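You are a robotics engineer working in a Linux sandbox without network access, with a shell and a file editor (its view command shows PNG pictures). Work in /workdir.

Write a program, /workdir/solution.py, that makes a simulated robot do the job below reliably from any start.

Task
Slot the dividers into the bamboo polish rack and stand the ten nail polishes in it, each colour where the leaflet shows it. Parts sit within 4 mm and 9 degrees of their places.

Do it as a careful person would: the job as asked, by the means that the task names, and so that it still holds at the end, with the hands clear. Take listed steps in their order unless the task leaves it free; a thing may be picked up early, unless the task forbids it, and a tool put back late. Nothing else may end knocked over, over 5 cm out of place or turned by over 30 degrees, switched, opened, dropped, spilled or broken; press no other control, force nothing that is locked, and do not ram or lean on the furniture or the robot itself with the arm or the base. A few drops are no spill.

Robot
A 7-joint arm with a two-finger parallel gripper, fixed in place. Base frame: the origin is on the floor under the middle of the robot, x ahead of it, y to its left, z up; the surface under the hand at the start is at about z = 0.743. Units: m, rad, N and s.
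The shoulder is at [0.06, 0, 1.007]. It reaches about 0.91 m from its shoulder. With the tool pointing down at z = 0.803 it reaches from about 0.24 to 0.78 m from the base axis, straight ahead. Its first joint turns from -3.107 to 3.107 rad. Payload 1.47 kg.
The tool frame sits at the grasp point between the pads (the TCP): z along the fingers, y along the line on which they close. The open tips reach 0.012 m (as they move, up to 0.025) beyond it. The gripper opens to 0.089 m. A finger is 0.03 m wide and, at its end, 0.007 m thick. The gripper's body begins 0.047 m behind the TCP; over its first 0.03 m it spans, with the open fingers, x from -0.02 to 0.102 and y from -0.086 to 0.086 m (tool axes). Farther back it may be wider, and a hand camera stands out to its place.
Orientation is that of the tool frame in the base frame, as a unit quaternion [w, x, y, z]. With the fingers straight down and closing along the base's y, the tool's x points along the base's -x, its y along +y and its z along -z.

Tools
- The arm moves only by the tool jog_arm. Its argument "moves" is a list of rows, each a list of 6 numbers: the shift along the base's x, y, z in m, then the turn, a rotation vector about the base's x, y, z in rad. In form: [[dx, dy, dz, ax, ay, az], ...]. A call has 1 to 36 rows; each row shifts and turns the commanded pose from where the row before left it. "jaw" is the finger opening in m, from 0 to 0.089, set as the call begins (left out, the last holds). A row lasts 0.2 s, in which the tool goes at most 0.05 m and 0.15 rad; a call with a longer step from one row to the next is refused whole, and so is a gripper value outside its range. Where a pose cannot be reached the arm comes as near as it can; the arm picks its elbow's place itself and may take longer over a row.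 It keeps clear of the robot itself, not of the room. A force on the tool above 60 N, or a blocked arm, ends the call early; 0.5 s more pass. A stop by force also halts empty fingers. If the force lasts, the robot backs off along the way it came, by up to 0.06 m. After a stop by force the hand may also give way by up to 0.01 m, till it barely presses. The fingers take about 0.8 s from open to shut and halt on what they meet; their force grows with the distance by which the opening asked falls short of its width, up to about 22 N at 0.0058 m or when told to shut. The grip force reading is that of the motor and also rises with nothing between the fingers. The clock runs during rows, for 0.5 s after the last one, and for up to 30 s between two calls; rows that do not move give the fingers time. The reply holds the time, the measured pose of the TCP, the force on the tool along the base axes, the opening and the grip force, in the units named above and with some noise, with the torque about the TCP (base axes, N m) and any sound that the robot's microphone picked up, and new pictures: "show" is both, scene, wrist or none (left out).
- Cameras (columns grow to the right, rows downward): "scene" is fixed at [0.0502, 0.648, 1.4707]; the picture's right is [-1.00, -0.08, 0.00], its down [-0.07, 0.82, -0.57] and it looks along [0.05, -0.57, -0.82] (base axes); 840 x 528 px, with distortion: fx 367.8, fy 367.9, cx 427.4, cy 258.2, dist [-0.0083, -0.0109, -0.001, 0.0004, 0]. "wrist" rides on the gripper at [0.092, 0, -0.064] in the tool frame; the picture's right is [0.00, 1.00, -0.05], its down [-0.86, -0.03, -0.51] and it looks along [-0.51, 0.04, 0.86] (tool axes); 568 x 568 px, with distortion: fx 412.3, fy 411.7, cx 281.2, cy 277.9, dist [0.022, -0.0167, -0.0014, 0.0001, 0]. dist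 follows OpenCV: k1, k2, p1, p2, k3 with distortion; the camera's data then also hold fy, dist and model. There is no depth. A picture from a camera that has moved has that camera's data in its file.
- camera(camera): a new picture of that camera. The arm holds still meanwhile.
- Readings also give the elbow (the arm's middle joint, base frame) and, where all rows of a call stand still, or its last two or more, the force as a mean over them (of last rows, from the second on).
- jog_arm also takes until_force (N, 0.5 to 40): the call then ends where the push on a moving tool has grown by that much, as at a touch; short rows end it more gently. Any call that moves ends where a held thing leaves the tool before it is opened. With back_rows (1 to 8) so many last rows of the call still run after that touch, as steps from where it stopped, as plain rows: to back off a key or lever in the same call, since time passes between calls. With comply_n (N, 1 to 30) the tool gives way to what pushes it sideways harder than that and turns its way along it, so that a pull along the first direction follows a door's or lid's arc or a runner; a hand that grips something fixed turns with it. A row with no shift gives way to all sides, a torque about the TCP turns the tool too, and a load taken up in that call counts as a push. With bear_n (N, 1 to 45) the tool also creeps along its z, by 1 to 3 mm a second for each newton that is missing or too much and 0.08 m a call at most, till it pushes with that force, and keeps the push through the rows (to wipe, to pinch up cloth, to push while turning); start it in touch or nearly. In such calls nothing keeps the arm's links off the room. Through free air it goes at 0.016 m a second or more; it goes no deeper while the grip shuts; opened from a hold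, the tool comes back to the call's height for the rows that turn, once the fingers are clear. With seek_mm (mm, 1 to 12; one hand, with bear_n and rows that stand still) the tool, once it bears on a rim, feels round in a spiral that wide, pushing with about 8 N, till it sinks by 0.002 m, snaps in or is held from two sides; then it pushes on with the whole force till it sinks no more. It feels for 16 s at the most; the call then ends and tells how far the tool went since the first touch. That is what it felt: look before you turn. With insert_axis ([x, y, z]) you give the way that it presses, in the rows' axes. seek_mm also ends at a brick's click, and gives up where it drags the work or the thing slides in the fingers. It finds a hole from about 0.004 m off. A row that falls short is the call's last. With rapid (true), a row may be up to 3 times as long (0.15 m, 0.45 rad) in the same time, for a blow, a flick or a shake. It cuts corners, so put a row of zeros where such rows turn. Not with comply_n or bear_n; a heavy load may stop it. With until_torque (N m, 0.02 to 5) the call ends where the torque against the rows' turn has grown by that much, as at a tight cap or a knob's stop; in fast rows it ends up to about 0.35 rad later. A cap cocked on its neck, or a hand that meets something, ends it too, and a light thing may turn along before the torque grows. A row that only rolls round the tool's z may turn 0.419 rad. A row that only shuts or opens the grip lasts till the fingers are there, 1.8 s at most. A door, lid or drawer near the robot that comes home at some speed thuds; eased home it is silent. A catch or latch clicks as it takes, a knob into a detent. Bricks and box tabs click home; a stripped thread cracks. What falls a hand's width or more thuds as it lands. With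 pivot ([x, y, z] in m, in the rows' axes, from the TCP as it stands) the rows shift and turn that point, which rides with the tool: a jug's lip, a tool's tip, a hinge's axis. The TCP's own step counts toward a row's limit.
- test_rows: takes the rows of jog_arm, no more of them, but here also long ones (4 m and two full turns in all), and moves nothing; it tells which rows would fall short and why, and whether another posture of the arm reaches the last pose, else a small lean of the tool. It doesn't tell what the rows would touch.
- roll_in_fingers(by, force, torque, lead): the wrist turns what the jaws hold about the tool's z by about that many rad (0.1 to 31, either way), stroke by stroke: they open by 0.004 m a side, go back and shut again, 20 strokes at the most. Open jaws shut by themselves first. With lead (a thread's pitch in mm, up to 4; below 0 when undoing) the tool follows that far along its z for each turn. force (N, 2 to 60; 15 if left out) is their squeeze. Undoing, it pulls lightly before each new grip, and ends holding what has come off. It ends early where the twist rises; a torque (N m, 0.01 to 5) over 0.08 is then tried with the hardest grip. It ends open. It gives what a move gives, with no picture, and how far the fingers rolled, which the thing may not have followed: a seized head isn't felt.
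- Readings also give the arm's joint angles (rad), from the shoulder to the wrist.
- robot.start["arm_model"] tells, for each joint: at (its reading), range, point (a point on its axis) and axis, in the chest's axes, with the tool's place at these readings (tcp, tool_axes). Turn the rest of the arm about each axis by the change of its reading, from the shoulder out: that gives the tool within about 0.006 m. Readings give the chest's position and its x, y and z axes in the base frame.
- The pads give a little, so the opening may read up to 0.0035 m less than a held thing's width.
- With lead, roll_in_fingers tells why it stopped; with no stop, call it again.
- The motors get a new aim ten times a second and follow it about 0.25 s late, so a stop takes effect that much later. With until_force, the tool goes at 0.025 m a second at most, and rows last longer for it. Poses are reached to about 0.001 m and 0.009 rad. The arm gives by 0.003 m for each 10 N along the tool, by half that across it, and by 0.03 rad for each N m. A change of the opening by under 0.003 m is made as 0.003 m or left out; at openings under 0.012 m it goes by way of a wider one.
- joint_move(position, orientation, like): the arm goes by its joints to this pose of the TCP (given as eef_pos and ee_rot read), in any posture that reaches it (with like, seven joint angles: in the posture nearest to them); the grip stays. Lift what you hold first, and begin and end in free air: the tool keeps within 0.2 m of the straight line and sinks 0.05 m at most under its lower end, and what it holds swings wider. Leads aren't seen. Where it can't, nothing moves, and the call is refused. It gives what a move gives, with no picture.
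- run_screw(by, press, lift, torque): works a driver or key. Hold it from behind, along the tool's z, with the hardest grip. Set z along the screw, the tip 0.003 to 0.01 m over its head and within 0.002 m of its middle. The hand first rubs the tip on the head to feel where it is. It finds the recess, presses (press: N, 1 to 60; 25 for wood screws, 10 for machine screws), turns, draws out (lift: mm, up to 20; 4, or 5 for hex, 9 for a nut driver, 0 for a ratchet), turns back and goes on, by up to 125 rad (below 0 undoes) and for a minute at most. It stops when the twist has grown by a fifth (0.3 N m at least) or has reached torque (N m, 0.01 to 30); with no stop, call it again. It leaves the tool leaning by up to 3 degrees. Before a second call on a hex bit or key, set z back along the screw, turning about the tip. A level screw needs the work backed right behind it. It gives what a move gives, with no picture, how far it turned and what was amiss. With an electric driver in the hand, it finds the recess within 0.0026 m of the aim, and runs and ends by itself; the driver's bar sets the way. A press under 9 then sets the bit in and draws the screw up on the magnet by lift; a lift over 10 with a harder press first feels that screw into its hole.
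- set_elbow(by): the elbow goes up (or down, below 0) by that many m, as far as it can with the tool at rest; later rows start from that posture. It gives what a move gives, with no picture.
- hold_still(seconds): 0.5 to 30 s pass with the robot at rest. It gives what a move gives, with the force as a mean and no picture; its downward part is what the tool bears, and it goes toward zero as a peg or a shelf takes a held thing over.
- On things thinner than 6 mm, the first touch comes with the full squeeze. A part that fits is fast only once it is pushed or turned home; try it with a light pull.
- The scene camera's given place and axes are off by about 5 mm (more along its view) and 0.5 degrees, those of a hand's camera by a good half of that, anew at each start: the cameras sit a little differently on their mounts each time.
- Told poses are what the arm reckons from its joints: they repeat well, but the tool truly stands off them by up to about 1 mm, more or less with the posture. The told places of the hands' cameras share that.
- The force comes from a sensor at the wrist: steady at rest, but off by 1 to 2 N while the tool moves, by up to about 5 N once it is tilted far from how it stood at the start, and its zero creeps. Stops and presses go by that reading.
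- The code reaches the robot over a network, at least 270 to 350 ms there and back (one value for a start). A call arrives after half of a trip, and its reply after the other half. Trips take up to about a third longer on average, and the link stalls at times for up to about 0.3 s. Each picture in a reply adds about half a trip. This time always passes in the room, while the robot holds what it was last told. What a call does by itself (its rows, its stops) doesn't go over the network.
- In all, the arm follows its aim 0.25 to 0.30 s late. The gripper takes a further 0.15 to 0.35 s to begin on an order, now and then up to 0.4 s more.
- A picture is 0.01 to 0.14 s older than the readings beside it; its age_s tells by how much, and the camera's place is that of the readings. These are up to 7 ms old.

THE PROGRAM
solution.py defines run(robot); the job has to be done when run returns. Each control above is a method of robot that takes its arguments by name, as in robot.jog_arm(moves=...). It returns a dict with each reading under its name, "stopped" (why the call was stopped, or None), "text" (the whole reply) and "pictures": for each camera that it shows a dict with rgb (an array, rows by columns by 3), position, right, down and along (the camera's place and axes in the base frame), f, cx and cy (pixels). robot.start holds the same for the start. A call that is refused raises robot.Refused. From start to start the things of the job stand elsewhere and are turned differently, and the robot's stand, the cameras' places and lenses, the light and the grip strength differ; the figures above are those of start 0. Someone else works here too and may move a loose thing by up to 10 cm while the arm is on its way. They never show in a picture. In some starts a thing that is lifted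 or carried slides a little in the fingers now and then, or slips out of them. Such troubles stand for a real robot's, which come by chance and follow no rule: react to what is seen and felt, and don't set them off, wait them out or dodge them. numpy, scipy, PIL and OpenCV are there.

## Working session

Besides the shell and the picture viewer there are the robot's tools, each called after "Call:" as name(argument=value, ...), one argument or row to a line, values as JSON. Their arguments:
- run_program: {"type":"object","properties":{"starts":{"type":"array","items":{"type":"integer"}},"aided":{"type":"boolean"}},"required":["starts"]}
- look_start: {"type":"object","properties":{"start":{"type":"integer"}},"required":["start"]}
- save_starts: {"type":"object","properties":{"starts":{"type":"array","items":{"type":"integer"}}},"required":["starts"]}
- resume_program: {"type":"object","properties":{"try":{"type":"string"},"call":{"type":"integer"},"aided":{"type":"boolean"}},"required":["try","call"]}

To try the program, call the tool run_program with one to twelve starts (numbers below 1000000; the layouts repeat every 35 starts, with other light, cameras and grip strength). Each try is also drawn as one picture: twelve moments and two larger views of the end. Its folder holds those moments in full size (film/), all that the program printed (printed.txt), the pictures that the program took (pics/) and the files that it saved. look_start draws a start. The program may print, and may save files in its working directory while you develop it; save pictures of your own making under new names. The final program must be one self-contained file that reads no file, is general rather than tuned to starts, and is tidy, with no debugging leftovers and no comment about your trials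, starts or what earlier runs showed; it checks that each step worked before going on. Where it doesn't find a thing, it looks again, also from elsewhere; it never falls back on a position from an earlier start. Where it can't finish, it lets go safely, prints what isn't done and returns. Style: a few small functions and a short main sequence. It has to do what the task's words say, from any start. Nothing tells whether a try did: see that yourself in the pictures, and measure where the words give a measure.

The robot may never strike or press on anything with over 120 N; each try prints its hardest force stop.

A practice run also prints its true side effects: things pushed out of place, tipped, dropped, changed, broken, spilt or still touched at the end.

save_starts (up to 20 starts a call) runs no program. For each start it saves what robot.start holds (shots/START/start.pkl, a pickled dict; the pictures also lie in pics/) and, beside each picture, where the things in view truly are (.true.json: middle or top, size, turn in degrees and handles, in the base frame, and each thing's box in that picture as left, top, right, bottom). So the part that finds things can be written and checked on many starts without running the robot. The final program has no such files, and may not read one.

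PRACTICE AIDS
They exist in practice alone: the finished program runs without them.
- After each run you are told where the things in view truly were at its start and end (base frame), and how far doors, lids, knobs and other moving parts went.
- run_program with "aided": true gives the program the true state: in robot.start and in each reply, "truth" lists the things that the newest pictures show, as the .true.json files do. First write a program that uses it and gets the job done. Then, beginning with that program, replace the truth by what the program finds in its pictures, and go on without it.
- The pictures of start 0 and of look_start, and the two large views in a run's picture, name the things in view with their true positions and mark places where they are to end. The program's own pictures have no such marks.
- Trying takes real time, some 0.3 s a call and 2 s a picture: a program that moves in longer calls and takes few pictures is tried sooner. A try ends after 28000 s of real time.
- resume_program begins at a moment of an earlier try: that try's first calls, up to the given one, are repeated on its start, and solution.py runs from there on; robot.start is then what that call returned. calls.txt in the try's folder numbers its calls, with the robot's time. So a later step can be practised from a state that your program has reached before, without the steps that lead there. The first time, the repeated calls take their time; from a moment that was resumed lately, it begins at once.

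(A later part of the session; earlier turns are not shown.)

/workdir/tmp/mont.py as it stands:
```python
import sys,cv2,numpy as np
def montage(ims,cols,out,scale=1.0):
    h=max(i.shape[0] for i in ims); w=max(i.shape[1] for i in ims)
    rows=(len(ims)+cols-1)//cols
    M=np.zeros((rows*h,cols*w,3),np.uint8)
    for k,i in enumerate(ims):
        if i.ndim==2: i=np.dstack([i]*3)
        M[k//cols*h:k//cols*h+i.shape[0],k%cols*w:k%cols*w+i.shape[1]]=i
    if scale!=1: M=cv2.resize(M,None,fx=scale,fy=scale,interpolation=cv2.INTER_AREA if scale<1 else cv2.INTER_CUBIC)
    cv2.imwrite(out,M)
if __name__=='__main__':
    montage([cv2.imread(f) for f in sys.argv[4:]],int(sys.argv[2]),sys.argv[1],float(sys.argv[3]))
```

Call:
run_program(
  starts=[35],
  aided=true,
)

```text
start 35: the program ran to its end; ended at 41 s after 28 calls; force stops 0; side effects: none; picture: runs/006_start35/film.png
truly, at the start (base frame, m): bamboo polish rack middle [0.52, 0.317, 0.759], turned -103.0 degrees; long divider middle [0.709, 0.193, 0.764], turned 137.0 degrees; short divider middle [0.332, 0.559, 0.764], turned 142.0 degrees; short divider middle [0.362, 0.597, 0.764], turned 142.0 degrees; short divider middle [0.415, 0.493, 0.764], turned 142.0 degrees; short divider middle [0.445, 0.531, 0.764], turned 142.0 degrees; purple nail polish middle [0.682, 0.1, 0.795], turned -47.0 degrees; black nail polish middle [0.537, 0.065, 0.781], turned -158.0 degrees; pink nail polish middle [0.738, 0.0, 0.781], turned -88.0 degrees; blue nail polish middle [0.617, 0.192, 0.795], turned -173.0 degrees; teal nail polish middle [0.305, 0.379, 0.795], turned 3.0 degrees; red nail polish middle [0.221, 0.483, 0.795], turned -47.0 degrees; green nail polish middle [0.741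, 0.257, 0.781], turned -101.0 degrees; orange nail polish middle [0.268, 0.51, 0.795], turned -177.0 degrees; yellow nail polish middle [0.263, 0.431, 0.795], turned 118.0 degrees; white nail polish middle [0.356, 0.436, 0.795], turned 4.0 degrees
truly, at the end (base frame, m): bamboo polish rack middle [0.52, 0.317, 0.759], turned -103.0 degrees; long divider middle [0.709, 0.193, 0.764], turned 137.0 degrees; short divider middle [0.332, 0.559, 0.764], turned 142.0 degrees; short divider middle [0.362, 0.597, 0.764], turned 142.0 degrees; short divider middle [0.415, 0.493, 0.764], turned 142.0 degrees; short divider middle [0.445, 0.531, 0.764], turned 142.0 degrees; black nail polish middle [0.537, 0.065, 0.781], turned -158.0 degrees; pink nail polish middle [0.738, 0.0, 0.781], turned -88.0 degrees; blue nail polish middle [0.617, 0.192, 0.795], turned -173.0 degrees; teal nail polish middle [0.305, 0.379, 0.795], turned 3.0 degrees; red nail polish middle [0.221, 0.483, 0.795], turned -47.0 degrees; orange nail polish middle [0.268, 0.51, 0.795], turned -177.0 degrees; yellow nail polish middle [0.263, 0.431, 0.795], turned 118.0 degrees; white nail polish middle [0.356, 0.436, 0.795], turned 4.0 degrees; polish rack leaflet middle [0.778, 0.58, 0.876], turned -52.0 degrees; second polish tray middle [0.666, 0.147, 0.75], turned -43.0 degrees
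.3  1.   0.1] [-0.004 -0.001 -0.001] None
0.9 0.8 6.2 0.486 [ 0.35  0.05  0.    1.85 -0.    0.74 -0.  ] [0.208, 0.045, 0.141, 1.855, -0.01, 0.742, 0.007] [ 0.4 -1.8  0.1] [ 0.001 -0.001 -0.002] None
0.7 0.7 8.2 0.486 [ 0.7   0.05  0.    1.85 -0.    0.74  0.  ] [0.386, 0.047, 0.318, 1.855, -0.026, 0.744, 0.019] [-0.2 -0.2  0.2] [-0.003  0.    -0.004] None
1.1 0.8 11.2 0.486 [ 1.05  0.05  0.    1.85 -0.    0.74  0.  ] [0.991, 0.049, 0.056, 1.848, -0.003, 0.749, 0.003] [ 0.9 -0.2  0.1] [-0.     0.003 -0.003] None
1.0 0.6 13.9 0.486 [ 1.4   0.05  0.    1.85 -0.    0.74  0.  ] [1.143, 0.049, 0.255, 1.85, -0.021, 0.749, 0.016] [ 2.1 -0.4 -0.6] [-0.005  0.001 -0.004] None
time_s: 13.9
eef_pos: [0.1663, 0.5905, 1.0794]
ee_rot: [-0.157, 0.744, 0.622, 0.188]
ft_force: [0.5, -0.8, -0.5]
moment: [0.15, 0.03, 0.06]
finger_gap: 0.0889
grip_force: 0.0
joint angles: [1.143, 0.049, 0.255, 1.85, -0.021, 0.749, 0.016]
elbow: [0.075, 0.0649, 1.2971]
chest position: [-0.0001, 0.0002, 1.007]
chest axes: [[1.0, 0.0, 0.0], [0.0, 1.0, 0.0], [0.0, 0.0, 1.0]]
taken dict_keys(['stopped', 'text', 'taken', 'truth', 'pictures'])
0.9 0.8 16.3 0.46 [ 0.6   0.19  0.    1.97 -0.    0.78  0.  ] [0.602, 0.197, -0.005, 1.969, 0.005, 0.775, -0.003] [ 2.7 -1.9 -0.2] [ 0.001 -0.001 -0.002] None
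1.4 0.6 20.1 0.494 [ 0.51  0.28  0.    1.82  0.23  1.   -1.23] [0.452, 0.283, 0.093, 1.815, 0.199, 0.99, -1.363] [0.2 0.  0. ] [ 0.004 -0.001 -0.001] None
1.1 0.9 22.9 0.55 [ 0.54  0.45  0.    1.53  0.13  1.32 -2.41] [0.499, 0.45, 0.066, 1.529, 0.103, 1.312, -2.471] [ 0.1  0.2 -0.5] [ 0.002 -0.003  0.001] None
2.3 0.9 28.7 0.494 [ 0.7   0.28  0.    1.82 -0.23  1.    1.24] [0.82, 0.284, -0.166, 1.815, -0.171, 0.988, 1.358] [-0.3  0.5  0.2] [ 0.003 -0.    -0.004] None
1.1 0.6 31.6 0.55 [ 0.67  0.45  0.    1.52 -0.13  1.32  2.41] [0.686, 0.456, -0.038, 1.52, -0.115, 1.325, 2.492] [0.  0.4 0.2] [-0.002 -0.    -0.004] None
1.8 0.9 35.9 0.614 [ 0.6   0.85  0.    1.06 -0.    1.23  0.  ] [0.588, 0.859, 0.024, 1.054, -0.021, 1.232, 0.007] [-0.3  0.4 -0.2] [-0.003  0.001  0.003] None
0.7 0.6 37.9 0.634 [ 0.6   0.98  0.    0.84 -0.    1.32  0.  ] [0.59, 0.991, 0.024, 0.82, -0.023, 1.332, 0.005] [0.5 0.1 0. ] [-0.003  0.001  0.003] None
0.6 0.6 39.6 0.643 [ 0.6   1.08  0.    0.66 -0.    1.4   0.  ] [0.593, 1.087, 0.023, 0.648, -0.023, 1.408, 0.005] [-0.3  0.2  0. ] [-0.003  0.001  0.003] None
refused 0.653326870716336 it found no way there; nothing moved
refused 0.6631862483495868 it found no way there; nothing moved
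```

```bash
cd /workdir; df -h . | tail -1; cat > solution.py <<'E'
import numpy as np, json, time
from scipy.spatial.transform import Rotation as Rot
SH=np.array([0.06,0,1.007])
def Rq(q): return Rot.from_quat([q[1],q[2],q[3],q[0]]).as_matrix()
def qR(R):
    q=Rot.from_matrix(R).as_quat(); return [float(v) for v in (q[3],q[0],q[1],q[2])]
def tool(heading,lean):
    return Rot.from_euler('ZYX',[heading,-lean,np.pi]).as_matrix()
def posture(p,R):
    c=p-0.247*R[:,2]-SH
    out=c-R[:,2]*(c@R[:,2]); out/=np.linalg.norm(out)
    w=c-0.076*out; d=np.linalg.norm(w)
    j7=np.arctan2(out@R[:,1],out@R[:,0])*-1
    a,b=0.2977,0.3512
    el=np.arccos(np.clip((a*a+b*b-d*d)/(2*a*b),-1,1)); sh=np.arccos(np.clip((a*a+d*d-b*b)/(2*a*d),-1,1))
    j2=np.arccos(w[2]/d)-sh-0.1773
    j4=np.pi-el+0.4
    j1=np.arctan2(w[1],w[0])
    F=Rot.from_euler('ZY',[j1,j2+0.1773+np.pi-el+0.2225]).as_matrix()
    z=F.T@R[:,2]
    return d,[float(v) for v in (j1,j2,0,j4,np.arctan2(z[1],z[0]),np.arccos(z[2]),j7)]
def az(p): return np.arctan2(p[1],p[0]-0.06)
def polar(r,a,z): return np.array([0.06+r*np.cos(a),r*np.sin(a),z])
def run(robot):
    st=robot.start; truth={}; log=[]
    rng=np.random.default_rng(int(st['pictures']['wrist']['f']*10))
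    T=st['truth']
    def go(p,R,tag):
        d,q=posture(p,R)
        try: r=robot.joint_move(position=[float(v) for v in p],orientation=qR(R),like=q)
        except robot.Refused as e:
            print('refused',tag,round(d,3),np.round(q,2)); return
        r=robot.jog_arm(moves=[[0]*6],show='wrist')
        log.append(dict(tag=tag,pos=r['eef_pos'],rot=r['ee_rot'],q=r['joint angles'],gap=r['finger_gap'],truth=r['truth']))
    def look(c,heading,dist,tag,lean=0):
        c=np.array(c); a=az(c)
        for out in np.arange(0,1.2,0.05):
            R=Rot.from_rotvec(np.array([np.sin(a),-np.cos(a),0])*out).as_matrix()@tool(a+heading,lean)
            p=c-R@(np.array([-0.42,0,0.907])*dist+[0.09,0,-0.066])
            if posture(p,R)[0]<0.625: break
        low=min((p+R@np.array(v))[2] for v in ([0.11,0.04,-0.045],[0.11,-0.04,-0.045],[0,0.06,0.025],[0,-0.06,0.025]))
        p[2]+=max(0,0.87-low)
        go(p,R,tag)
    rack=np.array(T[0]['centre']); a0=az(rack)
    for a in np.radians([-25,0,25,50]): go(polar(0.58,a,1.03),tool(a,0.5),'find')
    for h in (2.2,1.2,0,-1.2,-2.2): look(rack+[0,0,0.015],h,0.27 if h else 0.22,'rack')
    for a in a0+np.radians([-48,-29,-10,10,29,48]): go(polar(0.45,a,1.03),tool(a,0.5),'A')
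    for a in a0+np.radians([45,30,15,0,-15,-30,-45]): go(polar(0.67,a,1.03),tool(a,0.5),'B')
    for a in a0+np.radians([-15,5,25]): go(polar(0.62,a,1.02),tool(a,1.2),'leaf')
    for t in [T[1],T[2],T[5]]:
        h=(np.radians(t['yaw'])-az(t['centre'])+np.pi/2)%np.pi-np.pi/2
        look(np.array(t['centre'])+[0,0,0.015],h,0.22,'div')
    B=sorted(T[6:16],key=lambda t:-t['tilt']+rng.random())[:5]
    for t in sorted(B,key=lambda t:az(t['centre'])):
        look(t['centre'],0,0.2,'bot',lean=0.0)
        look(t['centre'],rng.choice([-1,1])*1.0,0.2,'bot')
    a=a0
    go(polar(0.5,a,0.95),tool(a,0.2),'fing')
    for j in (0.05,0.02,0.0):
        r=robot.jog_arm(moves=[[0]*6],jaw=j,show='wrist')
        log.append(dict(tag='fing',pos=r['eef_pos'],rot=r['ee_rot'],q=r['joint angles'],gap=r['finger_gap'],truth=r['truth']))
    json.dump(dict(start=T,log=log),open('log.json','w'))
E
cp solution.py tmp/collect.py
```

```text
/dev/vda        252G  1.5G   80G   2% /
```

Call:
run_program(
  starts=[31,8],
  aided=true,
)

```text
start 31: the program ran to its end; ended at 148 s after 81 calls; force stops 0; side effects: none; picture: runs/007_start31/film.png
truly, at the start (base frame, m): bamboo polish rack middle [0.529, 0.195, 0.759], turned -55.0 degrees; long divider middle [0.763, 0.111, 0.764], turned 144.0 degrees; short divider middle [0.361, 0.449, 0.764], turned 134.0 degrees; short divider middle [0.396, 0.483, 0.764], turned 134.0 degrees; short divider middle [0.435, 0.372, 0.764], turned 134.0 degrees; short divider middle [0.47, 0.405, 0.764], turned 134.0 degrees; yellow nail polish middle [0.33, 0.372, 0.795], turned 78.0 degrees; blue nail polish middle [0.814, 0.024, 0.795], turned 134.0 degrees; teal nail polish middle [0.456, 0.173, 0.757], turned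 147.0 degrees; orange nail polish middle [0.68, 0.062, 0.795], turned 7.0 degrees; green nail polish middle [0.554, -0.064, 0.757], turned -124.0 degrees; red nail polish middle [0.252, 0.359, 0.795], turned 127.0 degrees; pink nail polish middle [0.691, -0.119, 0.78], turned -73.0 degrees; black nail polish middle [0.611, -0.088, 0.757], turned -40.0 degrees; purple nail polish middle [0.289, 0.315, 0.795], turned 139.0 degrees; white nail polish middle [0.594, 0.377, 0.757], turned -178.0 degrees
truly, at the end (base frame, m): bamboo polish rack middle [0.529, 0.195, 0.759], turned -55.0 degrees; long divider middle [0.763, 0.111, 0.764], turned 144.0 degrees; short divider middle [0.361, 0.449, 0.764], turned 134.0 degrees; short divider middle [0.396, 0.483, 0.764], turned 134.0 degrees; short divider middle [0.435, 0.372, 0.764], turned 134.0 degrees; short divider middle [0.47, 0.405, 0.764], turned 134.0 degrees; yellow nail polish middle [0.33, 0.372, 0.795], turned 78.0 degrees; blue nail polish middle [0.814, 0.024, 0.795], turned 134.0 degrees; teal nail polish middle [0.456, 0.173, 0.757], turned 147.0 degrees; orange nail polish middle [0.68, 0.062, 0.795], turned 7.0 degrees; green nail polish middle [0.554, -0.064, 0.757], turned -124.0 degrees; red nail polish middle [0.252, 0.359, 0.795], turned 127.0 degrees; pink nail polish middle [0.691, -0.119, 0.78], turned -73.0 degrees; black nail polish middle [0.611, -0.088, 0.757], turned -40.0 degrees; purple nail polish middle [0.289, 0.315, 0.795], turned 139.0 degrees; white nail polish middle [0.594, 0.377, 0.757], turned -178.0 degrees

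start 8: the program ran to its end; ended at 148 s after 81 calls; force stops 0; side effects: none; picture: runs/007_start8/film.png
truly, at the start (base frame, m): bamboo polish rack middle [0.644, -0.23, 0.757], turned -87.0 degrees; long divider middle [0.695, -0.51, 0.762], turned 74.0 degrees; short divider middle [0.63, 0.086, 0.762], turned 100.0 degrees; short divider middle [0.68, 0.095, 0.762], turned 100.0 degrees; short divider middle [0.65, -0.025, 0.762], turned 100.0 degrees; short divider middle [0.7, -0.016, 0.762], turned 100.0 degrees; black nail polish middle [0.581, 0.041, 0.795], turned 168.0 degrees; pink nail polish middle [0.509, -0.543, 0.795], turned -21.0 degrees; purple nail polish middle [0.589, -0.592, 0.795], turned -27.0 degrees; red nail polish middle [0.527, -0.086, 0.795], turned 77.0 degrees; green nail polish middle [0.483, 0.005, 0.795], turned -120.0 degrees; teal nail polish middle [0.562, -0.416, 0.795], turned -100.0 degrees; yellow nail polish middle [0.533, -0.489, 0.795], turned 124.0 degrees; blue nail polish middle [0.582, -0.052, 0.795], turned -56.0 degrees; orange nail polish middle [0.493, 0.064, 0.795], turned 135.0 degrees; white nail polish middle [0.744, -0.461, 0.795], turned -126.0 degrees
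truly, at the end (base frame, m): bamboo polish rack middle [0.644, -0.23, 0.757], turned -87.0 degrees; long divider middle [0.695, -0.51, 0.762], turned 74.0 degrees; short divider middle [0.63, 0.086, 0.762], turned 100.0 degrees; short divider middle [0.68, 0.095, 0.762], turned 100.0 degrees; short divider middle [0.65, -0.025, 0.762], turned 100.0 degrees; short divider middle [0.7, -0.016, 0.762], turned 100.0 degrees; pink nail polish middle [0.509, -0.543, 0.795], turned -21.0 degrees; purple nail polish middle [0.589, -0.592, 0.795], turned -27.0 degrees; red nail polish middle [0.527, -0.086, 0.795], turned 77.0 degrees; green nail polish middle [0.483, 0.005, 0.795], turned -120.0 degrees; teal nail polish middle [0.562, -0.416, 0.795], turned -100.0 degrees; yellow nail polish middle [0.533, -0.489, 0.795], turned 124.0 degrees; blue nail polish middle [0.582, -0.052, 0.795], turned -56.0 degrees; orange nail polish middle [0.493, 0.064, 0.795], turned 135.0 degrees; white nail polish middle [0.744, -0.461, 0.795], turned -126.0 degrees; first polish tray middle [0.591, 0.022, 0.747], turned -80.0 degrees
```

```bash
cd /workdir; cat runs/007*/printed.txt; python3 tmp/mont.py tmp/m.jpg 7 0.48 runs/007_start31/pics/*wrist.png
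```

```text
(no output)
```

View /workdir/tmp/m.jpg

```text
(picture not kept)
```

Call:
run_program(
  starts=[0,1,3,4,6,10,11,12,18,20,32,34],
  aided=true,
)

```text
start 0: the program ran to its end; ended at 146 s after 81 calls; force stops 0; side effects: none; picture: runs/008_start0/film.png
truly, at the start (base frame, m): bamboo polish rack middle [0.52, 0.317, 0.759], turned -103.0 degrees; long divider middle [0.709, 0.193, 0.764], turned 137.0 degrees; short divider middle [0.332, 0.559, 0.764], turned 142.0 degrees; short divider middle [0.362, 0.597, 0.764], turned 142.0 degrees; short divider middle [0.415, 0.493, 0.764], turned 142.0 degrees; short divider middle [0.445, 0.531, 0.764], turned 142.0 degrees; purple nail polish middle [0.682, 0.1, 0.795], turned -47.0 degrees; black nail polish middle [0.537, 0.065, 0.781], turned -158.0 degrees; pink nail polish middle [0.738, 0.0, 0.781], turned -88.0 degrees; blue nail polish middle [0.617, 0.192, 0.795], turned -173.0 degrees; teal nail polish middle [0.305, 0.379, 0.795], turned 3.0 degrees; red nail polish middle [0.221, 0.483, 0.795], turned -47.0 degrees; green nail polish middle [0.741, 0.257, 0.781], turned -101.0 degrees; orange nail polish middle [0.268, 0.51, 0.795], turned -177.0 degrees; yellow nail polish middle [0.263, 0.431, 0.795], turned 118.0 degrees; white nail polish middle [0.356, 0.436, 0.795], turned 4.0 degrees
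truly, at the end (base frame, m): bamboo polish rack middle [0.52, 0.317, 0.759], turned -103.0 degrees; long divider middle [0.709, 0.193, 0.764], turned 137.0 degrees; short divider middle [0.332, 0.559, 0.764], turned 142.0 degrees; short divider middle [0.362, 0.597, 0.764], turned 142.0 degrees; short divider middle [0.415, 0.493, 0.764], turned 142.0 degrees; short divider middle [0.445, 0.531, 0.764], turned 142.0 degrees; black nail polish middle [0.537, 0.065, 0.781], turned -158.0 degrees; blue nail polish middle [0.617, 0.192, 0.795], turned -173.0 degrees; teal nail polish middle [0.305, 0.379, 0.795], turned 3.0 degrees; red nail polish middle [0.221, 0.483, 0.795], turned -47.0 degrees; green nail polish middle [0.741, 0.257, 0.781], turned -101.0 degrees; orange nail polish middle [0.268, 0.51, 0.795], turned -177.0 degrees; yellow nail polish middle [0.263, 0.431, 0.795], turned 118.0 degrees; white nail polish middle [0.356, 0.436, 0.795], turned 4.0 degrees; second polish tray middle [0.666, 0.147, 0.75], turned -43.0 degrees; first polish tray middle [0.344, 0.489, 0.75], turned -38.0 degrees

start 1: the program ran to its end; ended at 147 s after 81 calls; force stops 0; side effects: none; picture: runs/008_start1/film.png
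truly, at the start (base frame, m): bamboo polish rack middle [0.47, 0.328, 0.755], turned -49.0 degrees; long divider middle [0.704, 0.231, 0.76], turned 138.0 degrees; short divider middle [0.299, 0.571, 0.76], turned 127.0 degrees; short divider middle [0.339, 0.601, 0.76], turned 127.0 degrees; short divider middle [0.364, 0.484, 0.76], turned 127.0 degrees; short divider middle [0.404, 0.513, 0.76], turned 127.0 degrees; purple nail polish middle [0.172, 0.505, 0.792], turned 40.0 degrees; yellow nail polish middle [0.611, 0.198, 0.792], turned 56.0 degrees; black nail polish middle [0.584, 0.041, 0.777], turned -93.0 degrees; orange nail polish middle [0.745, 0.257, 0.792], turned 14.0 degrees; teal nail polish middle [0.348, 0.427, 0.792], turned 100.0 degrees; green nail polish middle [0.249, 0.373, 0.792], turned 4.0 degrees; blue nail polish middle [0.532, 0.082, 0.777], turned 45.0 degrees; red nail polish middle [0.221, 0.455, 0.792], turned -158.0 degrees; pink nail polish middle [0.74, 0.017, 0.777], turned 59.0 degrees; white nail polish middle [0.269, 0.474, 0.792], turned -64.0 degrees
truly, at the end (base frame, m): bamboo polish rack middle [0.47, 0.328, 0.755], turned -49.0 degrees; long divider middle [0.704, 0.231, 0.76], turned 138.0 degrees; short divider middle [0.299, 0.571, 0.76], turned 127.0 degrees; short divider middle [0.339, 0.601, 0.76], turned 127.0 degrees; short divider middle [0.364, 0.484, 0.76], turned 127.0 degrees; short divider middle [0.404, 0.513, 0.76], turned 127.0 degrees; purple nail polish middle [0.172, 0.505, 0.792], turned 40.0 degrees; yellow nail polish middle [0.611, 0.198, 0.792], turned 56.0 degrees; black nail polish middle [0.584, 0.041, 0.777], turned -93.0 degrees; orange nail polish middle [0.745, 0.257,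 0.792], turned 14.0 degrees; teal nail polish middle [0.348, 0.427, 0.792], turned 100.0 degrees; green nail polish middle [0.249, 0.373, 0.792], turned 4.0 degrees; blue nail polish middle [0.532, 0.082, 0.777], turned 45.0 degrees; red nail polish middle [0.221, 0.455, 0.792], turned -158.0 degrees; pink nail polish middle [0.74, 0.017, 0.777], turned 59.0 degrees; white nail polish middle [0.269, 0.474, 0.792], turned -64.0 degrees

start 3: the program ran to its end; ended at 148 s after 80 calls; force stops 0; side effects: none; picture: runs/008_start3/film.png
truly, at the start (base frame, m): bamboo polish rack middle [0.606, 0.298, 0.751], turned 24.0 degrees; long divider middle [0.837, 0.157, 0.756], turned 145.0 degrees; short divider middle [0.411, 0.523, 0.756], turned 147.0 degrees; short divider middle [0.439, 0.564, 0.756], turned 147.0 degrees; short divider middle [0.503, 0.463, 0.756], turned 147.0 degrees; short divider middle [0.53, 0.505, 0.756], turned 147.0 degrees; teal nail polish middle [0.884, 0.038, 0.788], turned -11.0 degrees; red nail polish middle [0.424, 0.448, 0.788], turned -111.0 degrees; black nail polish middle [0.67, 0.031, 0.773], turned -132.0 degrees; pink nail polish middle [0.761, -0.096, 0.773], turned 75.0 degrees; yellow nail polish middle [0.489, 0.424, 0.788], turned -162.0 degrees; blue nail polish middle [0.811, 0.115, 0.788], turned -27.0 degrees; green nail polish middle [0.384, 0.479, 0.788], turned -174.0 degrees; purple nail polish middle [0.428, 0.377, 0.788], turned -48.0 degrees; orange nail polish middle [0.688, 0.104, 0.788], turned -44.0 degrees; white nail polish middle [0.319, 0.411, 0.788], turned 23.0 degrees
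truly, at the end (base frame, m): bamboo polish rack middle [0.606, 0.298, 0.751], turned 24.0 degrees; long divider middle [0.837, 0.157, 0.756], turned 145.0 degrees; short divider middle [0.411, 0.523, 0.756], turned 147.0 degrees; short divider middle [0.439, 0.564, 0.756], turned 147.0 degrees; short divider middle [0.503, 0.463, 0.756], turned 147.0 degrees; short divider middle [0.53, 0.505, 0.756], turned 147.0 degrees; teal nail polish middle [0.884, 0.038, 0.788], turned -11.0 degrees; red nail polish middle [0.424, 0.448, 0.788], turned -111.0 degrees; black nail polish middle [0.67, 0.031, 0.773], turned -132.0 degrees; pink nail polish middle [0.761, -0.096, 0.773], turned 75.0 degrees; yellow nail polish middle [0.489, 0.424, 0.788], turned -162.0 degrees; blue nail polish middle [0.811, 0.115, 0.788], turned -27.0 degrees; green nail polish middle [0.384, 0.479, 0.788], turned -174.0 degrees; purple nail polish middle [0.428, 0.377, 0.788], turned -48.0 degrees; orange nail polish middle [0.688, 0.104, 0.788], turned -44.0 degrees; white nail polish middle [0.319, 0.411, 0.788], turned 23.0 degrees
refused leaf 0.364 [0.94 0.2  0.   2.36 3.14 0.62 0.  ]

start 4: the program ran to its end; ended at 151 s after 81 calls; force stops 0; side effects: none; picture: runs/008_start4/film.png
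truly, at the start (base frame, m): bamboo polish rack middle [0.558, 0.237, 0.761], turned -170.0 degrees; long divider middle [0.788, 0.112, 0.765], turned 135.0 degrees; short divider middle [0.427, 0.475, 0.765], turned 123.0 degrees; short divider middle [0.468, 0.502, 0.765], turned 123.0 degrees; short divider middle [0.485, 0.386, 0.765], turned 123.0 degrees; short divider middle [0.525, 0.412, 0.765], turned 123.0 degrees; black nail polish middle [0.68, -0.004, 0.796], turned -173.0 degrees; pink nail polish middle [0.677, -0.119, 0.782], turned -50.0 degrees; purple nail polish middle [0.362, 0.461, 0.796], turned 118.0 degrees; red nail polish middle [0.356, 0.346, 0.796], turned -123.0 degrees; green nail polish middle [0.91, 0.158, 0.759], turned 35.0 degrees; teal nail polish middle [0.399, 0.297, 0.796], turned 167.0 degrees; yellow nail polish middle [0.455, 0.338, 0.796], turned -153.0 degrees; blue nail polish middle [0.648, -0.049, 0.782], turned -108.0 degrees; orange nail polish middle [0.818, 0.034, 0.796], turned -111.0 degrees; white nail polish middle [0.315, 0.404, 0.796], turned -79.0 degrees
truly, at the end (base frame, m): bamboo polish rack middle [0.558, 0.237, 0.761], turned -170.0 degrees; long divider middle [0.788, 0.112, 0.765], turned 135.0 degrees; short divider middle [0.427, 0.475, 0.765], turned 123.0 degrees; short divider middle [0.468, 0.502, 0.765], turned 123.0 degrees; short divider middle [0.485, 0.386, 0.765], turned 123.0 degrees; short divider middle [0.525, 0.412, 0.765], turned 123.0 degrees; black nail polish middle [0.68, -0.004, 0.796], turned -173.0 degrees; pink nail polish middle [0.677, -0.119, 0.782], turned -50.0 degrees; purple nail polish middle [0.362, 0.461, 0.796], turned 118.0 degrees; red nail polish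 middle [0.356, 0.346, 0.796], turned -123.0 degrees; green nail polish middle [0.91, 0.158, 0.759], turned 35.0 degrees; teal nail polish middle [0.399, 0.297, 0.796], turned 167.0 degrees; yellow nail polish middle [0.455, 0.338, 0.796], turned -153.0 degrees; blue nail polish middle [0.648, -0.049, 0.782], turned -108.0 degrees; orange nail polish middle [0.818, 0.034, 0.796], turned -111.0 degrees; white nail polish middle [0.315, 0.404, 0.796], turned -79.0 degrees

start 6: the program ran to its end; ended at 154 s after 81 calls; force stops 0; side effects: none; picture: runs/008_start6/film.png
truly, at the start (base frame, m): bamboo polish rack middle [0.628, 0.207, 0.758], turned -131.0 degrees; long divider middle [0.781, 0.057, 0.763], turned 140.0 degrees; short divider middle [0.427, 0.431, 0.763], turned 118.0 degrees; short divider middle [0.474, 0.455, 0.763], turned 118.0 degrees; short divider middle [0.481, 0.329, 0.763], turned 118.0 degrees; short divider middle [0.527, 0.354, 0.763], turned 118.0 degrees; pink nail polish middle [0.717, -0.176, 0.781], turned -68.0 degrees; black nail polish middle [0.337, 0.34, 0.796], turned -105.0 degrees; teal nail polish middle [0.381, 0.209, 0.796], turned 19.0 degrees; red nail polish middle [0.648, -0.005, 0.796], turned 100.0 degrees; orange nail polish middle [0.611, -0.067, 0.781], turned -35.0 degrees; yellow nail polish middle [0.278, 0.404, 0.796], turned 153.0 degrees; purple nail polish middle [0.75, 0.001, 0.796], turned -107.0 degrees; blue nail polish middle [0.83, -0.197, 0.756], turned -143.0 degrees; green nail polish middle [0.446, 0.313, 0.796], turned -1.0 degrees; white nail polish middle [0.391, 0.363, 0.796], turned 105.0 degrees
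truly, at the end (base frame, m): bamboo polish rack middle [0.628, 0.207, 0.758], turned -131.0 degrees; long divider middle [0.781, 0.057, 0.763], turned 140.0 degrees; short divider middle [0.427, 0.431, 0.763], turned 118.0 degrees; short divider middle [0.474, 0.455, 0.763], turned 118.0 degrees; short divider middle [0.481, 0.329, 0.763], turned 118.0 degrees; short divider middle [0.527, 0.354, 0.763], turned 118.0 degrees; black nail polish middle [0.337, 0.34, 0.796], turned -105.0 degrees; teal nail polish middle [0.381, 0.209, 0.796], turned 19.0 degrees; red nail polish middle [0.648, -0.005, 0.796], turned 100.0 degrees; orange nail polish middle [0.611, -0.067, 0.781], turned -35.0 degrees; yellow nail polish middle [0.278, 0.404, 0.796], turned 153.0 degrees; purple nail polish middle [0.75, 0.001, 0.796], turned -107.0 degrees; green nail polish middle [0.446, 0.313, 0.796], turned -1.0 degrees; white nail polish middle [0.391, 0.363, 0.796], turned 105.0 degrees; first polish tray middle [0.41, 0.357, 0.748], turned -62.0 degrees; second polish tray middle [0.738, 0.006, 0.748], turned -40.0 degrees

start 10: the program ran to its end; ended at 167 s after 81 calls; force stops 0; side effects: none; picture: runs/008_start10/film.png
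truly, at the start (base frame, m): bamboo polish rack middle [0.47, 0.21, 0.764], turned -30.0 degrees; long divider middle [0.739, 0.132, 0.769], turned 140.0 degrees; short divider middle [0.361, 0.501, 0.769], turned 120.0 degrees; short divider middle [0.406, 0.526, 0.769], turned 120.0 degrees; short divider middle [0.417, 0.403, 0.769], turned 120.0 degrees; short divider middle [0.461, 0.428, 0.769], turned 120.0 degrees; black nail polish middle [0.627, 0.03, 0.802], turned -154.0 degrees; pink nail polish middle [0.684, -0.121, 0.787], turned 124.0 degrees; purple nail polish middle [0.524, 0.409, 0.787], turned -39.0 degrees; red nail polish middle [0.285, 0.387, 0.802], turned 5.0 degrees; green nail polish middle [0.554, 0.062, 0.802], turned 7.0 degrees; teal nail polish middle [0.381, 0.34, 0.802], turned 66.0 degrees; yellow nail polish middle [0.354, 0.447, 0.802], turned -146.0 degrees; blue nail polish middle [0.258, 0.442, 0.802], turned 0.0 degrees; orange nail polish middle [0.598, -0.052, 0.787], turned 87.0 degrees; white nail polish middle [0.719, -0.018, 0.802], turned 128.0 degrees
truly, at the end (base frame, m): bamboo polish rack middle [0.47, 0.21, 0.764], turned -30.0 degrees; long divider middle [0.739, 0.132, 0.769], turned 140.0 degrees; short divider middle [0.361, 0.501, 0.769], turned 120.0 degrees; short divider middle [0.406, 0.526, 0.769], turned 120.0 degrees; short divider middle [0.417, 0.403, 0.769], turned 120.0 degrees; short divider middle [0.461, 0.428, 0.769], turned 120.0 degrees; black nail polish middle [0.627, 0.03, 0.802], turned -154.0 degrees; pink nail polish middle [0.684, -0.121, 0.787], turned 124.0 degrees; purple nail polish middle [0.524, 0.409, 0.787], turned -39.0 degrees; red nail polish middle [0.285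, 0.387, 0.802], turned 5.0 degrees; green nail polish middle [0.554, 0.062, 0.802], turned 7.0 degrees; teal nail polish middle [0.381, 0.34, 0.802], turned 66.0 degrees; yellow nail polish middle [0.354, 0.447, 0.802], turned -146.0 degrees; blue nail polish middle [0.258, 0.442, 0.802], turned 0.0 degrees; orange nail polish middle [0.598, -0.052, 0.787], turned 87.0 degrees; second polish tray middle [0.697, 0.08, 0.755], turned -40.0 degrees

start 11: the program ran to its end; ended at 156 s after 81 calls; force stops 0; side effects: none; picture: runs/008_start11/film.png
truly, at the start (base frame, m): bamboo polish rack middle [0.581, 0.372, 0.759], turned 50.0 degrees; long divider middle [0.811, 0.238, 0.765], turned -40.0 degrees; short divider middle [0.378, 0.574, 0.765], turned -40.0 degrees; short divider middle [0.412, 0.615, 0.765], turned -40.0 degrees; short divider middle [0.468, 0.499, 0.765], turned -40.0 degrees; short divider middle [0.502, 0.54, 0.765], turned -40.0 degrees; purple nail polish middle [0.352, 0.403, 0.799], turned -60.0 degrees; yellow nail polish middle [0.351, 0.509, 0.799], turned -54.0 degrees; black nail polish middle [0.65, 0.094, 0.783], turned 22.0 degrees; orange nail polish middle [0.759, 0.154, 0.799], turned -29.0 degrees; teal nail polish middle [0.444, 0.445, 0.799], turned 22.0 degrees; green nail polish middle [0.607, 0.177, 0.799], turned 162.0 degrees; blue nail polish middle [0.701, 0.023, 0.783], turned -152.0 degrees; red nail polish middle [0.271, 0.478, 0.799], turned -28.0 degrees; pink nail polish middle [0.815, -0.005, 0.783], turned 67.0 degrees; white nail polish middle [0.543, 0.486, 0.799], turned 57.0 degrees
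truly, at the end (base frame, m): bamboo polish rack middle [0.581, 0.372, 0.759], turned 50.0 degrees; long divider middle [0.811, 0.238, 0.765], turned -40.0 degrees; short divider middle [0.378, 0.574, 0.765], turned -40.0 degrees; short divider middle [0.412, 0.615, 0.765], turned -40.0 degrees; short divider middle [0.468, 0.499, 0.765], turned -40.0 degrees; short divider middle [0.502, 0.54, 0.765], turned -40.0 degrees; purple nail polish middle [0.352, 0.403, 0.799], turned -60.0 degrees; yellow nail polish middle [0.351, 0.509, 0.799], turned -54.0 degrees; black nail polish middle [0.65, 0.094, 0.783], turned 22.0 degrees; orange nail polish middle [0.759, 0.154, 0.799], turned -29.0 degrees; teal nail polish middle [0.444, 0.445, 0.799], turned 22.0 degrees; green nail polish middle [0.607, 0.177, 0.799], turned 162.0 degrees; blue nail polish middle [0.701, 0.023, 0.783], turned -152.0 degrees; red nail polish middle [0.271, 0.478, 0.799], turned -28.0 degrees; pink nail polish middle [0.815, -0.005, 0.783], turned 67.0 degrees; white nail polish middle [0.543, 0.486, 0.799], turned 57.0 degrees

start 12: the program ran to its end; ended at 152 s after 81 calls; force stops 0; side effects: none; picture: runs/008_start12/film.png
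truly, at the start (base frame, m): bamboo polish rack middle [0.628, 0.303, 0.753], turned -39.0 degrees; long divider middle [0.824, 0.119, 0.757], turned 122.0 degrees; short divider middle [0.449, 0.548, 0.757], turned 128.0 degrees; short divider middle [0.488, 0.578, 0.757], turned 128.0 degrees; short divider middle [0.515, 0.462, 0.757], turned 128.0 degrees; short divider middle [0.554, 0.492, 0.757], turned 128.0 degrees; yellow nail polish middle [0.449, 0.394, 0.789], turned -71.0 degrees; blue nail polish middle [0.736, 0.056, 0.789], turned -31.0 degrees; teal nail polish middle [0.317, 0.487, 0.789], turned 104.0 degrees; orange nail polish middle [0.69, 0.007, 0.789], turned -121.0 degrees; green nail polish middle [0.853, 0.122, 0.789], turned -9.0 degrees; red nail polish middle [0.414, 0.354, 0.789], turned 159.0 degrees; pink nail polish middle [0.792, -0.074, 0.774], turned -100.0 degrees; black nail polish middle [0.621, -0.009, 0.774], turned 161.0 degrees; purple nail polish middle [0.483, 0.265, 0.751], turned -26.0 degrees; white nail polish middle [0.401, 0.484, 0.789], turned -13.0 degrees
truly, at the end (base frame, m): bamboo polish rack middle [0.628, 0.303, 0.753], turned -39.0 degrees; long divider middle [0.824, 0.119, 0.757], turned 122.0 degrees; short divider middle [0.449, 0.548, 0.757], turned 128.0 degrees; short divider middle [0.488, 0.578, 0.757], turned 128.0 degrees; short divider middle [0.515, 0.462, 0.757], turned 128.0 degrees; short divider middle [0.554, 0.492, 0.757], turned 128.0 degrees; yellow nail polish middle [0.449, 0.394, 0.789], turned -71.0 degrees; blue nail polish middle [0.736, 0.056, 0.789], turned -31.0 degrees; teal nail polish middle [0.317, 0.487, 0.789], turned 104.0 degrees; green nail polish middle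 [0.853, 0.122, 0.789], turned -9.0 degrees; red nail polish middle [0.414, 0.354, 0.789], turned 159.0 degrees; purple nail polish middle [0.483, 0.265, 0.751], turned -26.0 degrees; white nail polish middle [0.401, 0.484, 0.789], turned -13.0 degrees; first polish tray middle [0.444, 0.476, 0.743], turned -52.0 degrees; second polish tray middle [0.77, 0.086, 0.743], turned -58.0 degrees

start 18: the program ran to its end; ended at 155 s after 81 calls; force stops 0; side effects: none; picture: runs/008_start18/film.png
truly, at the start (base frame, m): bamboo polish rack middle [0.574, 0.216, 0.747], turned -61.0 degrees; long divider middle [0.805, 0.099, 0.752], turned 140.0 degrees; short divider middle [0.449, 0.503, 0.752], turned 123.0 degrees; short divider middle [0.49, 0.529, 0.752], turned 123.0 degrees; short divider middle [0.507, 0.414, 0.752], turned 123.0 degrees; short divider middle [0.547, 0.441, 0.752], turned 123.0 degrees; pink nail polish middle [0.717, -0.114, 0.768], turned -70.0 degrees; black nail polish middle [0.649, 0.021, 0.782], turned 25.0 degrees; orange nail polish middle [0.453, 0.416, 0.782], turned 76.0 degrees; purple nail polish middle [0.834, 0.009, 0.782], turned 172.0 degrees; teal nail polish middle [0.407, 0.296, 0.782], turned -59.0 degrees; red nail polish middle [0.383, 0.378, 0.782], turned -87.0 degrees; blue nail polish middle [0.676, -0.081, 0.768], turned 49.0 degrees; yellow nail polish middle [0.371, 0.339, 0.782], turned 35.0 degrees; green nail polish middle [0.817, 0.27, 0.746], turned -141.0 degrees; white nail polish middle [0.328, 0.441, 0.782], turned 98.0 degrees
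truly, at the end (base frame, m): bamboo polish rack middle [0.574, 0.216, 0.747], turned -61.0 degrees; long divider middle [0.805, 0.099, 0.752], turned 140.0 degrees; short divider middle [0.449, 0.503, 0.752], turned 123.0 degrees; short divider middle [0.49, 0.529, 0.752], turned 123.0 degrees; short divider middle [0.507, 0.414, 0.752], turned 123.0 degrees; short divider middle [0.547, 0.441, 0.752], turned 123.0 degrees; pink nail polish middle [0.717, -0.114, 0.768], turned -70.0 degrees; black nail polish middle [0.649, 0.021, 0.782], turned 25.0 degrees; orange nail polish middle [0.453, 0.416, 0.782], turned 76.0 degrees; purple nail polish middle [0.834, 0.009, 0.782], turned 172.0 degrees; teal nail polish middle [0.407, 0.296, 0.782], turned -59.0 degrees; red nail polish middle [0.383, 0.378, 0.782], turned -87.0 degrees; blue nail polish middle [0.676, -0.081, 0.768], turned 49.0 degrees; yellow nail polish middle [0.371, 0.339, 0.782], turned 35.0 degrees; green nail polish middle [0.817, 0.27, 0.746], turned -141.0 degrees; white nail polish middle [0.328, 0.441, 0.782], turned 98.0 degrees

start 20: the program ran to its end; ended at 146 s after 81 calls; force stops 0; side effects: none; picture: runs/008_start20/film.png
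truly, at the start (base frame, m): bamboo polish rack middle [0.733, -0.009, 0.759], turned -7.0 degrees; long divider middle [0.749, -0.24, 0.764], turned 103.0 degrees; short divider middle [0.674, 0.274, 0.764], turned 98.0 degrees; short divider middle [0.727, 0.281, 0.764], turned 98.0 degrees; short divider middle [0.69, 0.157, 0.764], turned 98.0 degrees; short divider middle [0.743, 0.164, 0.764], turned 98.0 degrees; purple nail polish middle [0.524, 0.187, 0.798], turned -124.0 degrees; yellow nail polish middle [0.596, -0.233, 0.798], turned -67.0 degrees; black nail polish middle [0.56, 0.118, 0.798], turned -139.0 degrees; orange nail polish middle [0.591, 0.25, 0.798], turned 152.0 degrees; teal nail polish middle [0.693, -0.314, 0.798], turned -167.0 degrees; green nail polish middle [0.528, 0.292, 0.798], turned 62.0 degrees; blue nail polish middle [0.55, -0.181, 0.798], turned -167.0 degrees; red nail polish middle [0.675, -0.242, 0.798], turned -73.0 degrees; pink nail polish middle [0.544, -0.365, 0.782], turned 162.0 degrees; white nail polish middle [0.61, 0.143, 0.798], turned 84.0 degrees
truly, at the end (base frame, m): bamboo polish rack middle [0.733, -0.009, 0.759], turned -7.0 degrees; long divider middle [0.749, -0.24, 0.764], turned 103.0 degrees; short divider middle [0.674, 0.274, 0.764], turned 98.0 degrees; short divider middle [0.727, 0.281, 0.764], turned 98.0 degrees; short divider middle [0.69, 0.157, 0.764], turned 98.0 degrees; short divider middle [0.743, 0.164, 0.764], turned 98.0 degrees; purple nail polish middle [0.524, 0.187, 0.798], turned -124.0 degrees; yellow nail polish middle [0.596, -0.233, 0.798], turned -67.0 degrees; black nail polish middle [0.56, 0.118, 0.798], turned -139.0 degrees; orange nail polish middle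 [0.591, 0.25, 0.798], turned 152.0 degrees; teal nail polish middle [0.693, -0.314, 0.798], turned -167.0 degrees; green nail polish middle [0.528, 0.292, 0.798], turned 62.0 degrees; blue nail polish middle [0.55, -0.181, 0.798], turned -167.0 degrees; red nail polish middle [0.675, -0.242, 0.798], turned -73.0 degrees; pink nail polish middle [0.544, -0.365, 0.782], turned 162.0 degrees; white nail polish middle [0.61, 0.143, 0.798], turned 84.0 degrees

start 32: the program ran to its end; ended at 151 s after 81 calls; force stops 0; side effects: none; picture: runs/008_start32/film.png
truly, at the start (base frame, m): bamboo polish rack middle [0.619, 0.326, 0.75], turned -140.0 degrees; long divider middle [0.81, 0.193, 0.756], turned 126.0 degrees; short divider middle [0.411, 0.576, 0.756], turned 133.0 degrees; short divider middle [0.45, 0.613, 0.756], turned 133.0 degrees; short divider middle [0.492, 0.491, 0.756], turned 133.0 degrees; short divider middle [0.531, 0.527, 0.756], turned 133.0 degrees; black nail polish middle [0.647, 0.117, 0.79], turned -32.0 degrees; pink nail polish middle [0.328, 0.434, 0.79], turned -169.0 degrees; purple nail polish middle [0.427, 0.363, 0.79], turned 82.0 degrees; red nail polish middle [0.293, 0.494, 0.79], turned -35.0 degrees; green nail polish middle [0.6, 0.184, 0.79], turned 104.0 degrees; teal nail polish middle [0.467, 0.467, 0.79], turned 98.0 degrees; yellow nail polish middle [0.38, 0.454, 0.79], turned 55.0 degrees; blue nail polish middle [0.629, -0.025, 0.752], turned 128.0 degrees; orange nail polish middle [0.728, 0.016, 0.79], turned 32.0 degrees; white nail polish middle [0.689, 0.141, 0.79], turned -113.0 degrees
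truly, at the end (base frame, m): bamboo polish rack middle [0.619, 0.326, 0.75], turned -140.0 degrees; long divider middle [0.81, 0.193, 0.756], turned 126.0 degrees; short divider middle [0.411, 0.576, 0.756], turned 133.0 degrees; short divider middle [0.45, 0.613, 0.756], turned 133.0 degrees; short divider middle [0.492, 0.491, 0.756], turned 133.0 degrees; short divider middle [0.531, 0.527, 0.756], turned 133.0 degrees; black nail polish middle [0.647, 0.117, 0.79], turned -32.0 degrees; pink nail polish middle [0.328, 0.434, 0.79], turned -169.0 degrees; purple nail polish middle [0.427, 0.363, 0.79], turned 82.0 degrees; red nail polish middle [0.293, 0.494, 0.79], turned -35.0 degrees; green nail polish middle [0.6, 0.184, 0.79], turned 104.0 degrees; teal nail polish middle [0.467, 0.467, 0.79], turned 98.0 degrees; yellow nail polish middle [0.38, 0.454, 0.79], turned 55.0 degrees; blue nail polish middle [0.629, -0.025, 0.752], turned 128.0 degrees; orange nail polish middle [0.728, 0.016, 0.79], turned 32.0 degrees; white nail polish middle [0.689, 0.141, 0.79], turned -113.0 degrees

start 34: the program ran to its end; ended at 151 s after 81 calls; force stops 0; side effects: none; picture: runs/008_start34/film.png
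truly, at the start (base frame, m): bamboo polish rack middle [0.455, 0.273, 0.757], turned 41.0 degrees; long divider middle [0.697, 0.162, 0.762], turned 138.0 degrees; short divider middle [0.312, 0.571, 0.762], turned 128.0 degrees; short divider middle [0.349, 0.6, 0.762], turned 128.0 degrees; short divider middle [0.375, 0.49, 0.762], turned 128.0 degrees; short divider middle [0.412, 0.519, 0.762], turned 128.0 degrees; pink nail polish middle [0.792, -0.052, 0.756], turned 149.0 degrees; black nail polish middle [0.218, 0.507, 0.792], turned 104.0 degrees; teal nail polish middle [0.324, 0.264, 0.756], turned -55.0 degrees; red nail polish middle [0.628, 0.134, 0.792], turned -89.0 degrees; orange nail polish middle [0.616, 0.03, 0.792], turned 101.0 degrees; yellow nail polish middle [0.345, 0.434, 0.792], turned 162.0 degrees; purple nail polish middle [0.252, 0.566, 0.792], turned -133.0 degrees; blue nail polish middle [0.697, 0.092, 0.792], turned 168.0 degrees; green nail polish middle [0.522, 0.129, 0.792], turned -65.0 degrees; white nail polish middle [0.167, 0.38, 0.759], turned 127.0 degrees
truly, at the end (base frame, m): bamboo polish rack middle [0.455, 0.273, 0.757], turned 41.0 degrees; long divider middle [0.697, 0.162, 0.762], turned 138.0 degrees; short divider middle [0.312, 0.571, 0.762], turned 128.0 degrees; short divider middle [0.349, 0.6, 0.762], turned 128.0 degrees; short divider middle [0.375, 0.49, 0.762], turned 128.0 degrees; short divider middle [0.412, 0.519, 0.762], turned 128.0 degrees; black nail polish middle [0.218, 0.507, 0.792], turned 104.0 degrees; teal nail polish middle [0.324, 0.264, 0.756], turned -55.0 degrees; yellow nail polish middle [0.345, 0.434, 0.792], turned 162.0 degrees; purple nail polish middle [0.252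, 0.566, 0.792], turned -133.0 degrees; blue nail polish middle [0.697, 0.092, 0.792], turned 168.0 degrees; green nail polish middle [0.522, 0.129, 0.792], turned -65.0 degrees; white nail polish middle [0.167, 0.38, 0.759], turned 127.0 degrees; second polish tray middle [0.656, 0.117, 0.749], turned -42.0 degrees; first polish tray middle [0.309, 0.503, 0.749], turned -52.0 degrees; polish rack leaflet middle [0.752, 0.531, 0.874], turned -59.0 degrees
```

```bash
cd /workdir
python3 - <<'E'
import glob,json,cv2,sys,numpy as np
sys.path.insert(0,'tmp')
from mont import montage
ims=[]
for d in sorted(glob.glob('runs/00[78]_*')):
    L=json.load(open(d+'/log.json')); f=sorted(glob.glob(d+'/pics/*wrist.png'))[1:]
    th={t['name']:t for l in L['log'] for t in l['truth']}
    r=th['bamboo polish rack'];l=th['polish rack leaflet']
    y=np.radians(l['yaw']);u=np.array([np.cos(y),np.sin(y)]);v=np.array([-u[1],u[0]]);dd=np.array(l['centre'][:2])-r['centre'][:2]
    print(d,len(f),len(L['log']),l['centre'],l['size'],l['yaw'],l['tilt'],l['foot_top_z'],np.round([dd@u,dd@v,(np.array(l['centre'][:2])-[.06,0])@v],3),th['first polish tray']['size'])
    ims+= [cv2.imread(f[13]),cv2.imread(f[11])]
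print({k:(v['size']) for k,v in th.items() if 'nail' not in k})
montage(ims,6,'tmp/m.jpg',0.56)
E
```

```text
Traceback (most recent call last):
  File "<stdin>", line 8, in <module>
KeyError: 'polish rack leaflet'
```

View /workdir/tmp/m.jpg

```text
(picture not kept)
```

```bash
cd /workdir; rm tmp/m.jpg; python3 - <<'E'
import glob,json,cv2,sys,numpy as np
sys.path.insert(0,'tmp')
from mont import montage
ims=[]
for d in sorted(glob.glob('runs/00[78]_*')):
    L=json.load(open(d+'/log.json')); f=sorted(glob.glob(d+'/pics/*wrist.png'))[1:]
    th={t['name']:t for l in L['log'] for t in l['truth']}
    ims+= [cv2.imread(f[13]),cv2.imread(f[11])]
    if 'polish rack leaflet' not in th: continue
    r=th['bamboo polish rack'];l=th['polish rack leaflet']
    y=np.radians(l['yaw']);u=np.array([np.cos(y),np.sin(y)]);v=np.array([-u[1],u[0]]);dd=np.array(l['centre'][:2])-r['centre'][:2]
    print(d,len(f),len(L['log']),l['centre'],l['size'],l['yaw'],l['tilt'],l['foot_top_z'],np.round([dd@u,dd@v,(np.array(l['centre'][:2])-[.06,0])@v],3))
print({k:(v['size']) for k,v in th.items() if 'nail' not in k})
montage(ims,7,'tmp/m.jpg',0.48)
E
```

```text
{'bamboo polish rack': [0.206, 0.093, 0.035], 'long divider': [0.193, 0.003, 0.038], 'short divider': [0.078, 0.003, 0.038]}
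```

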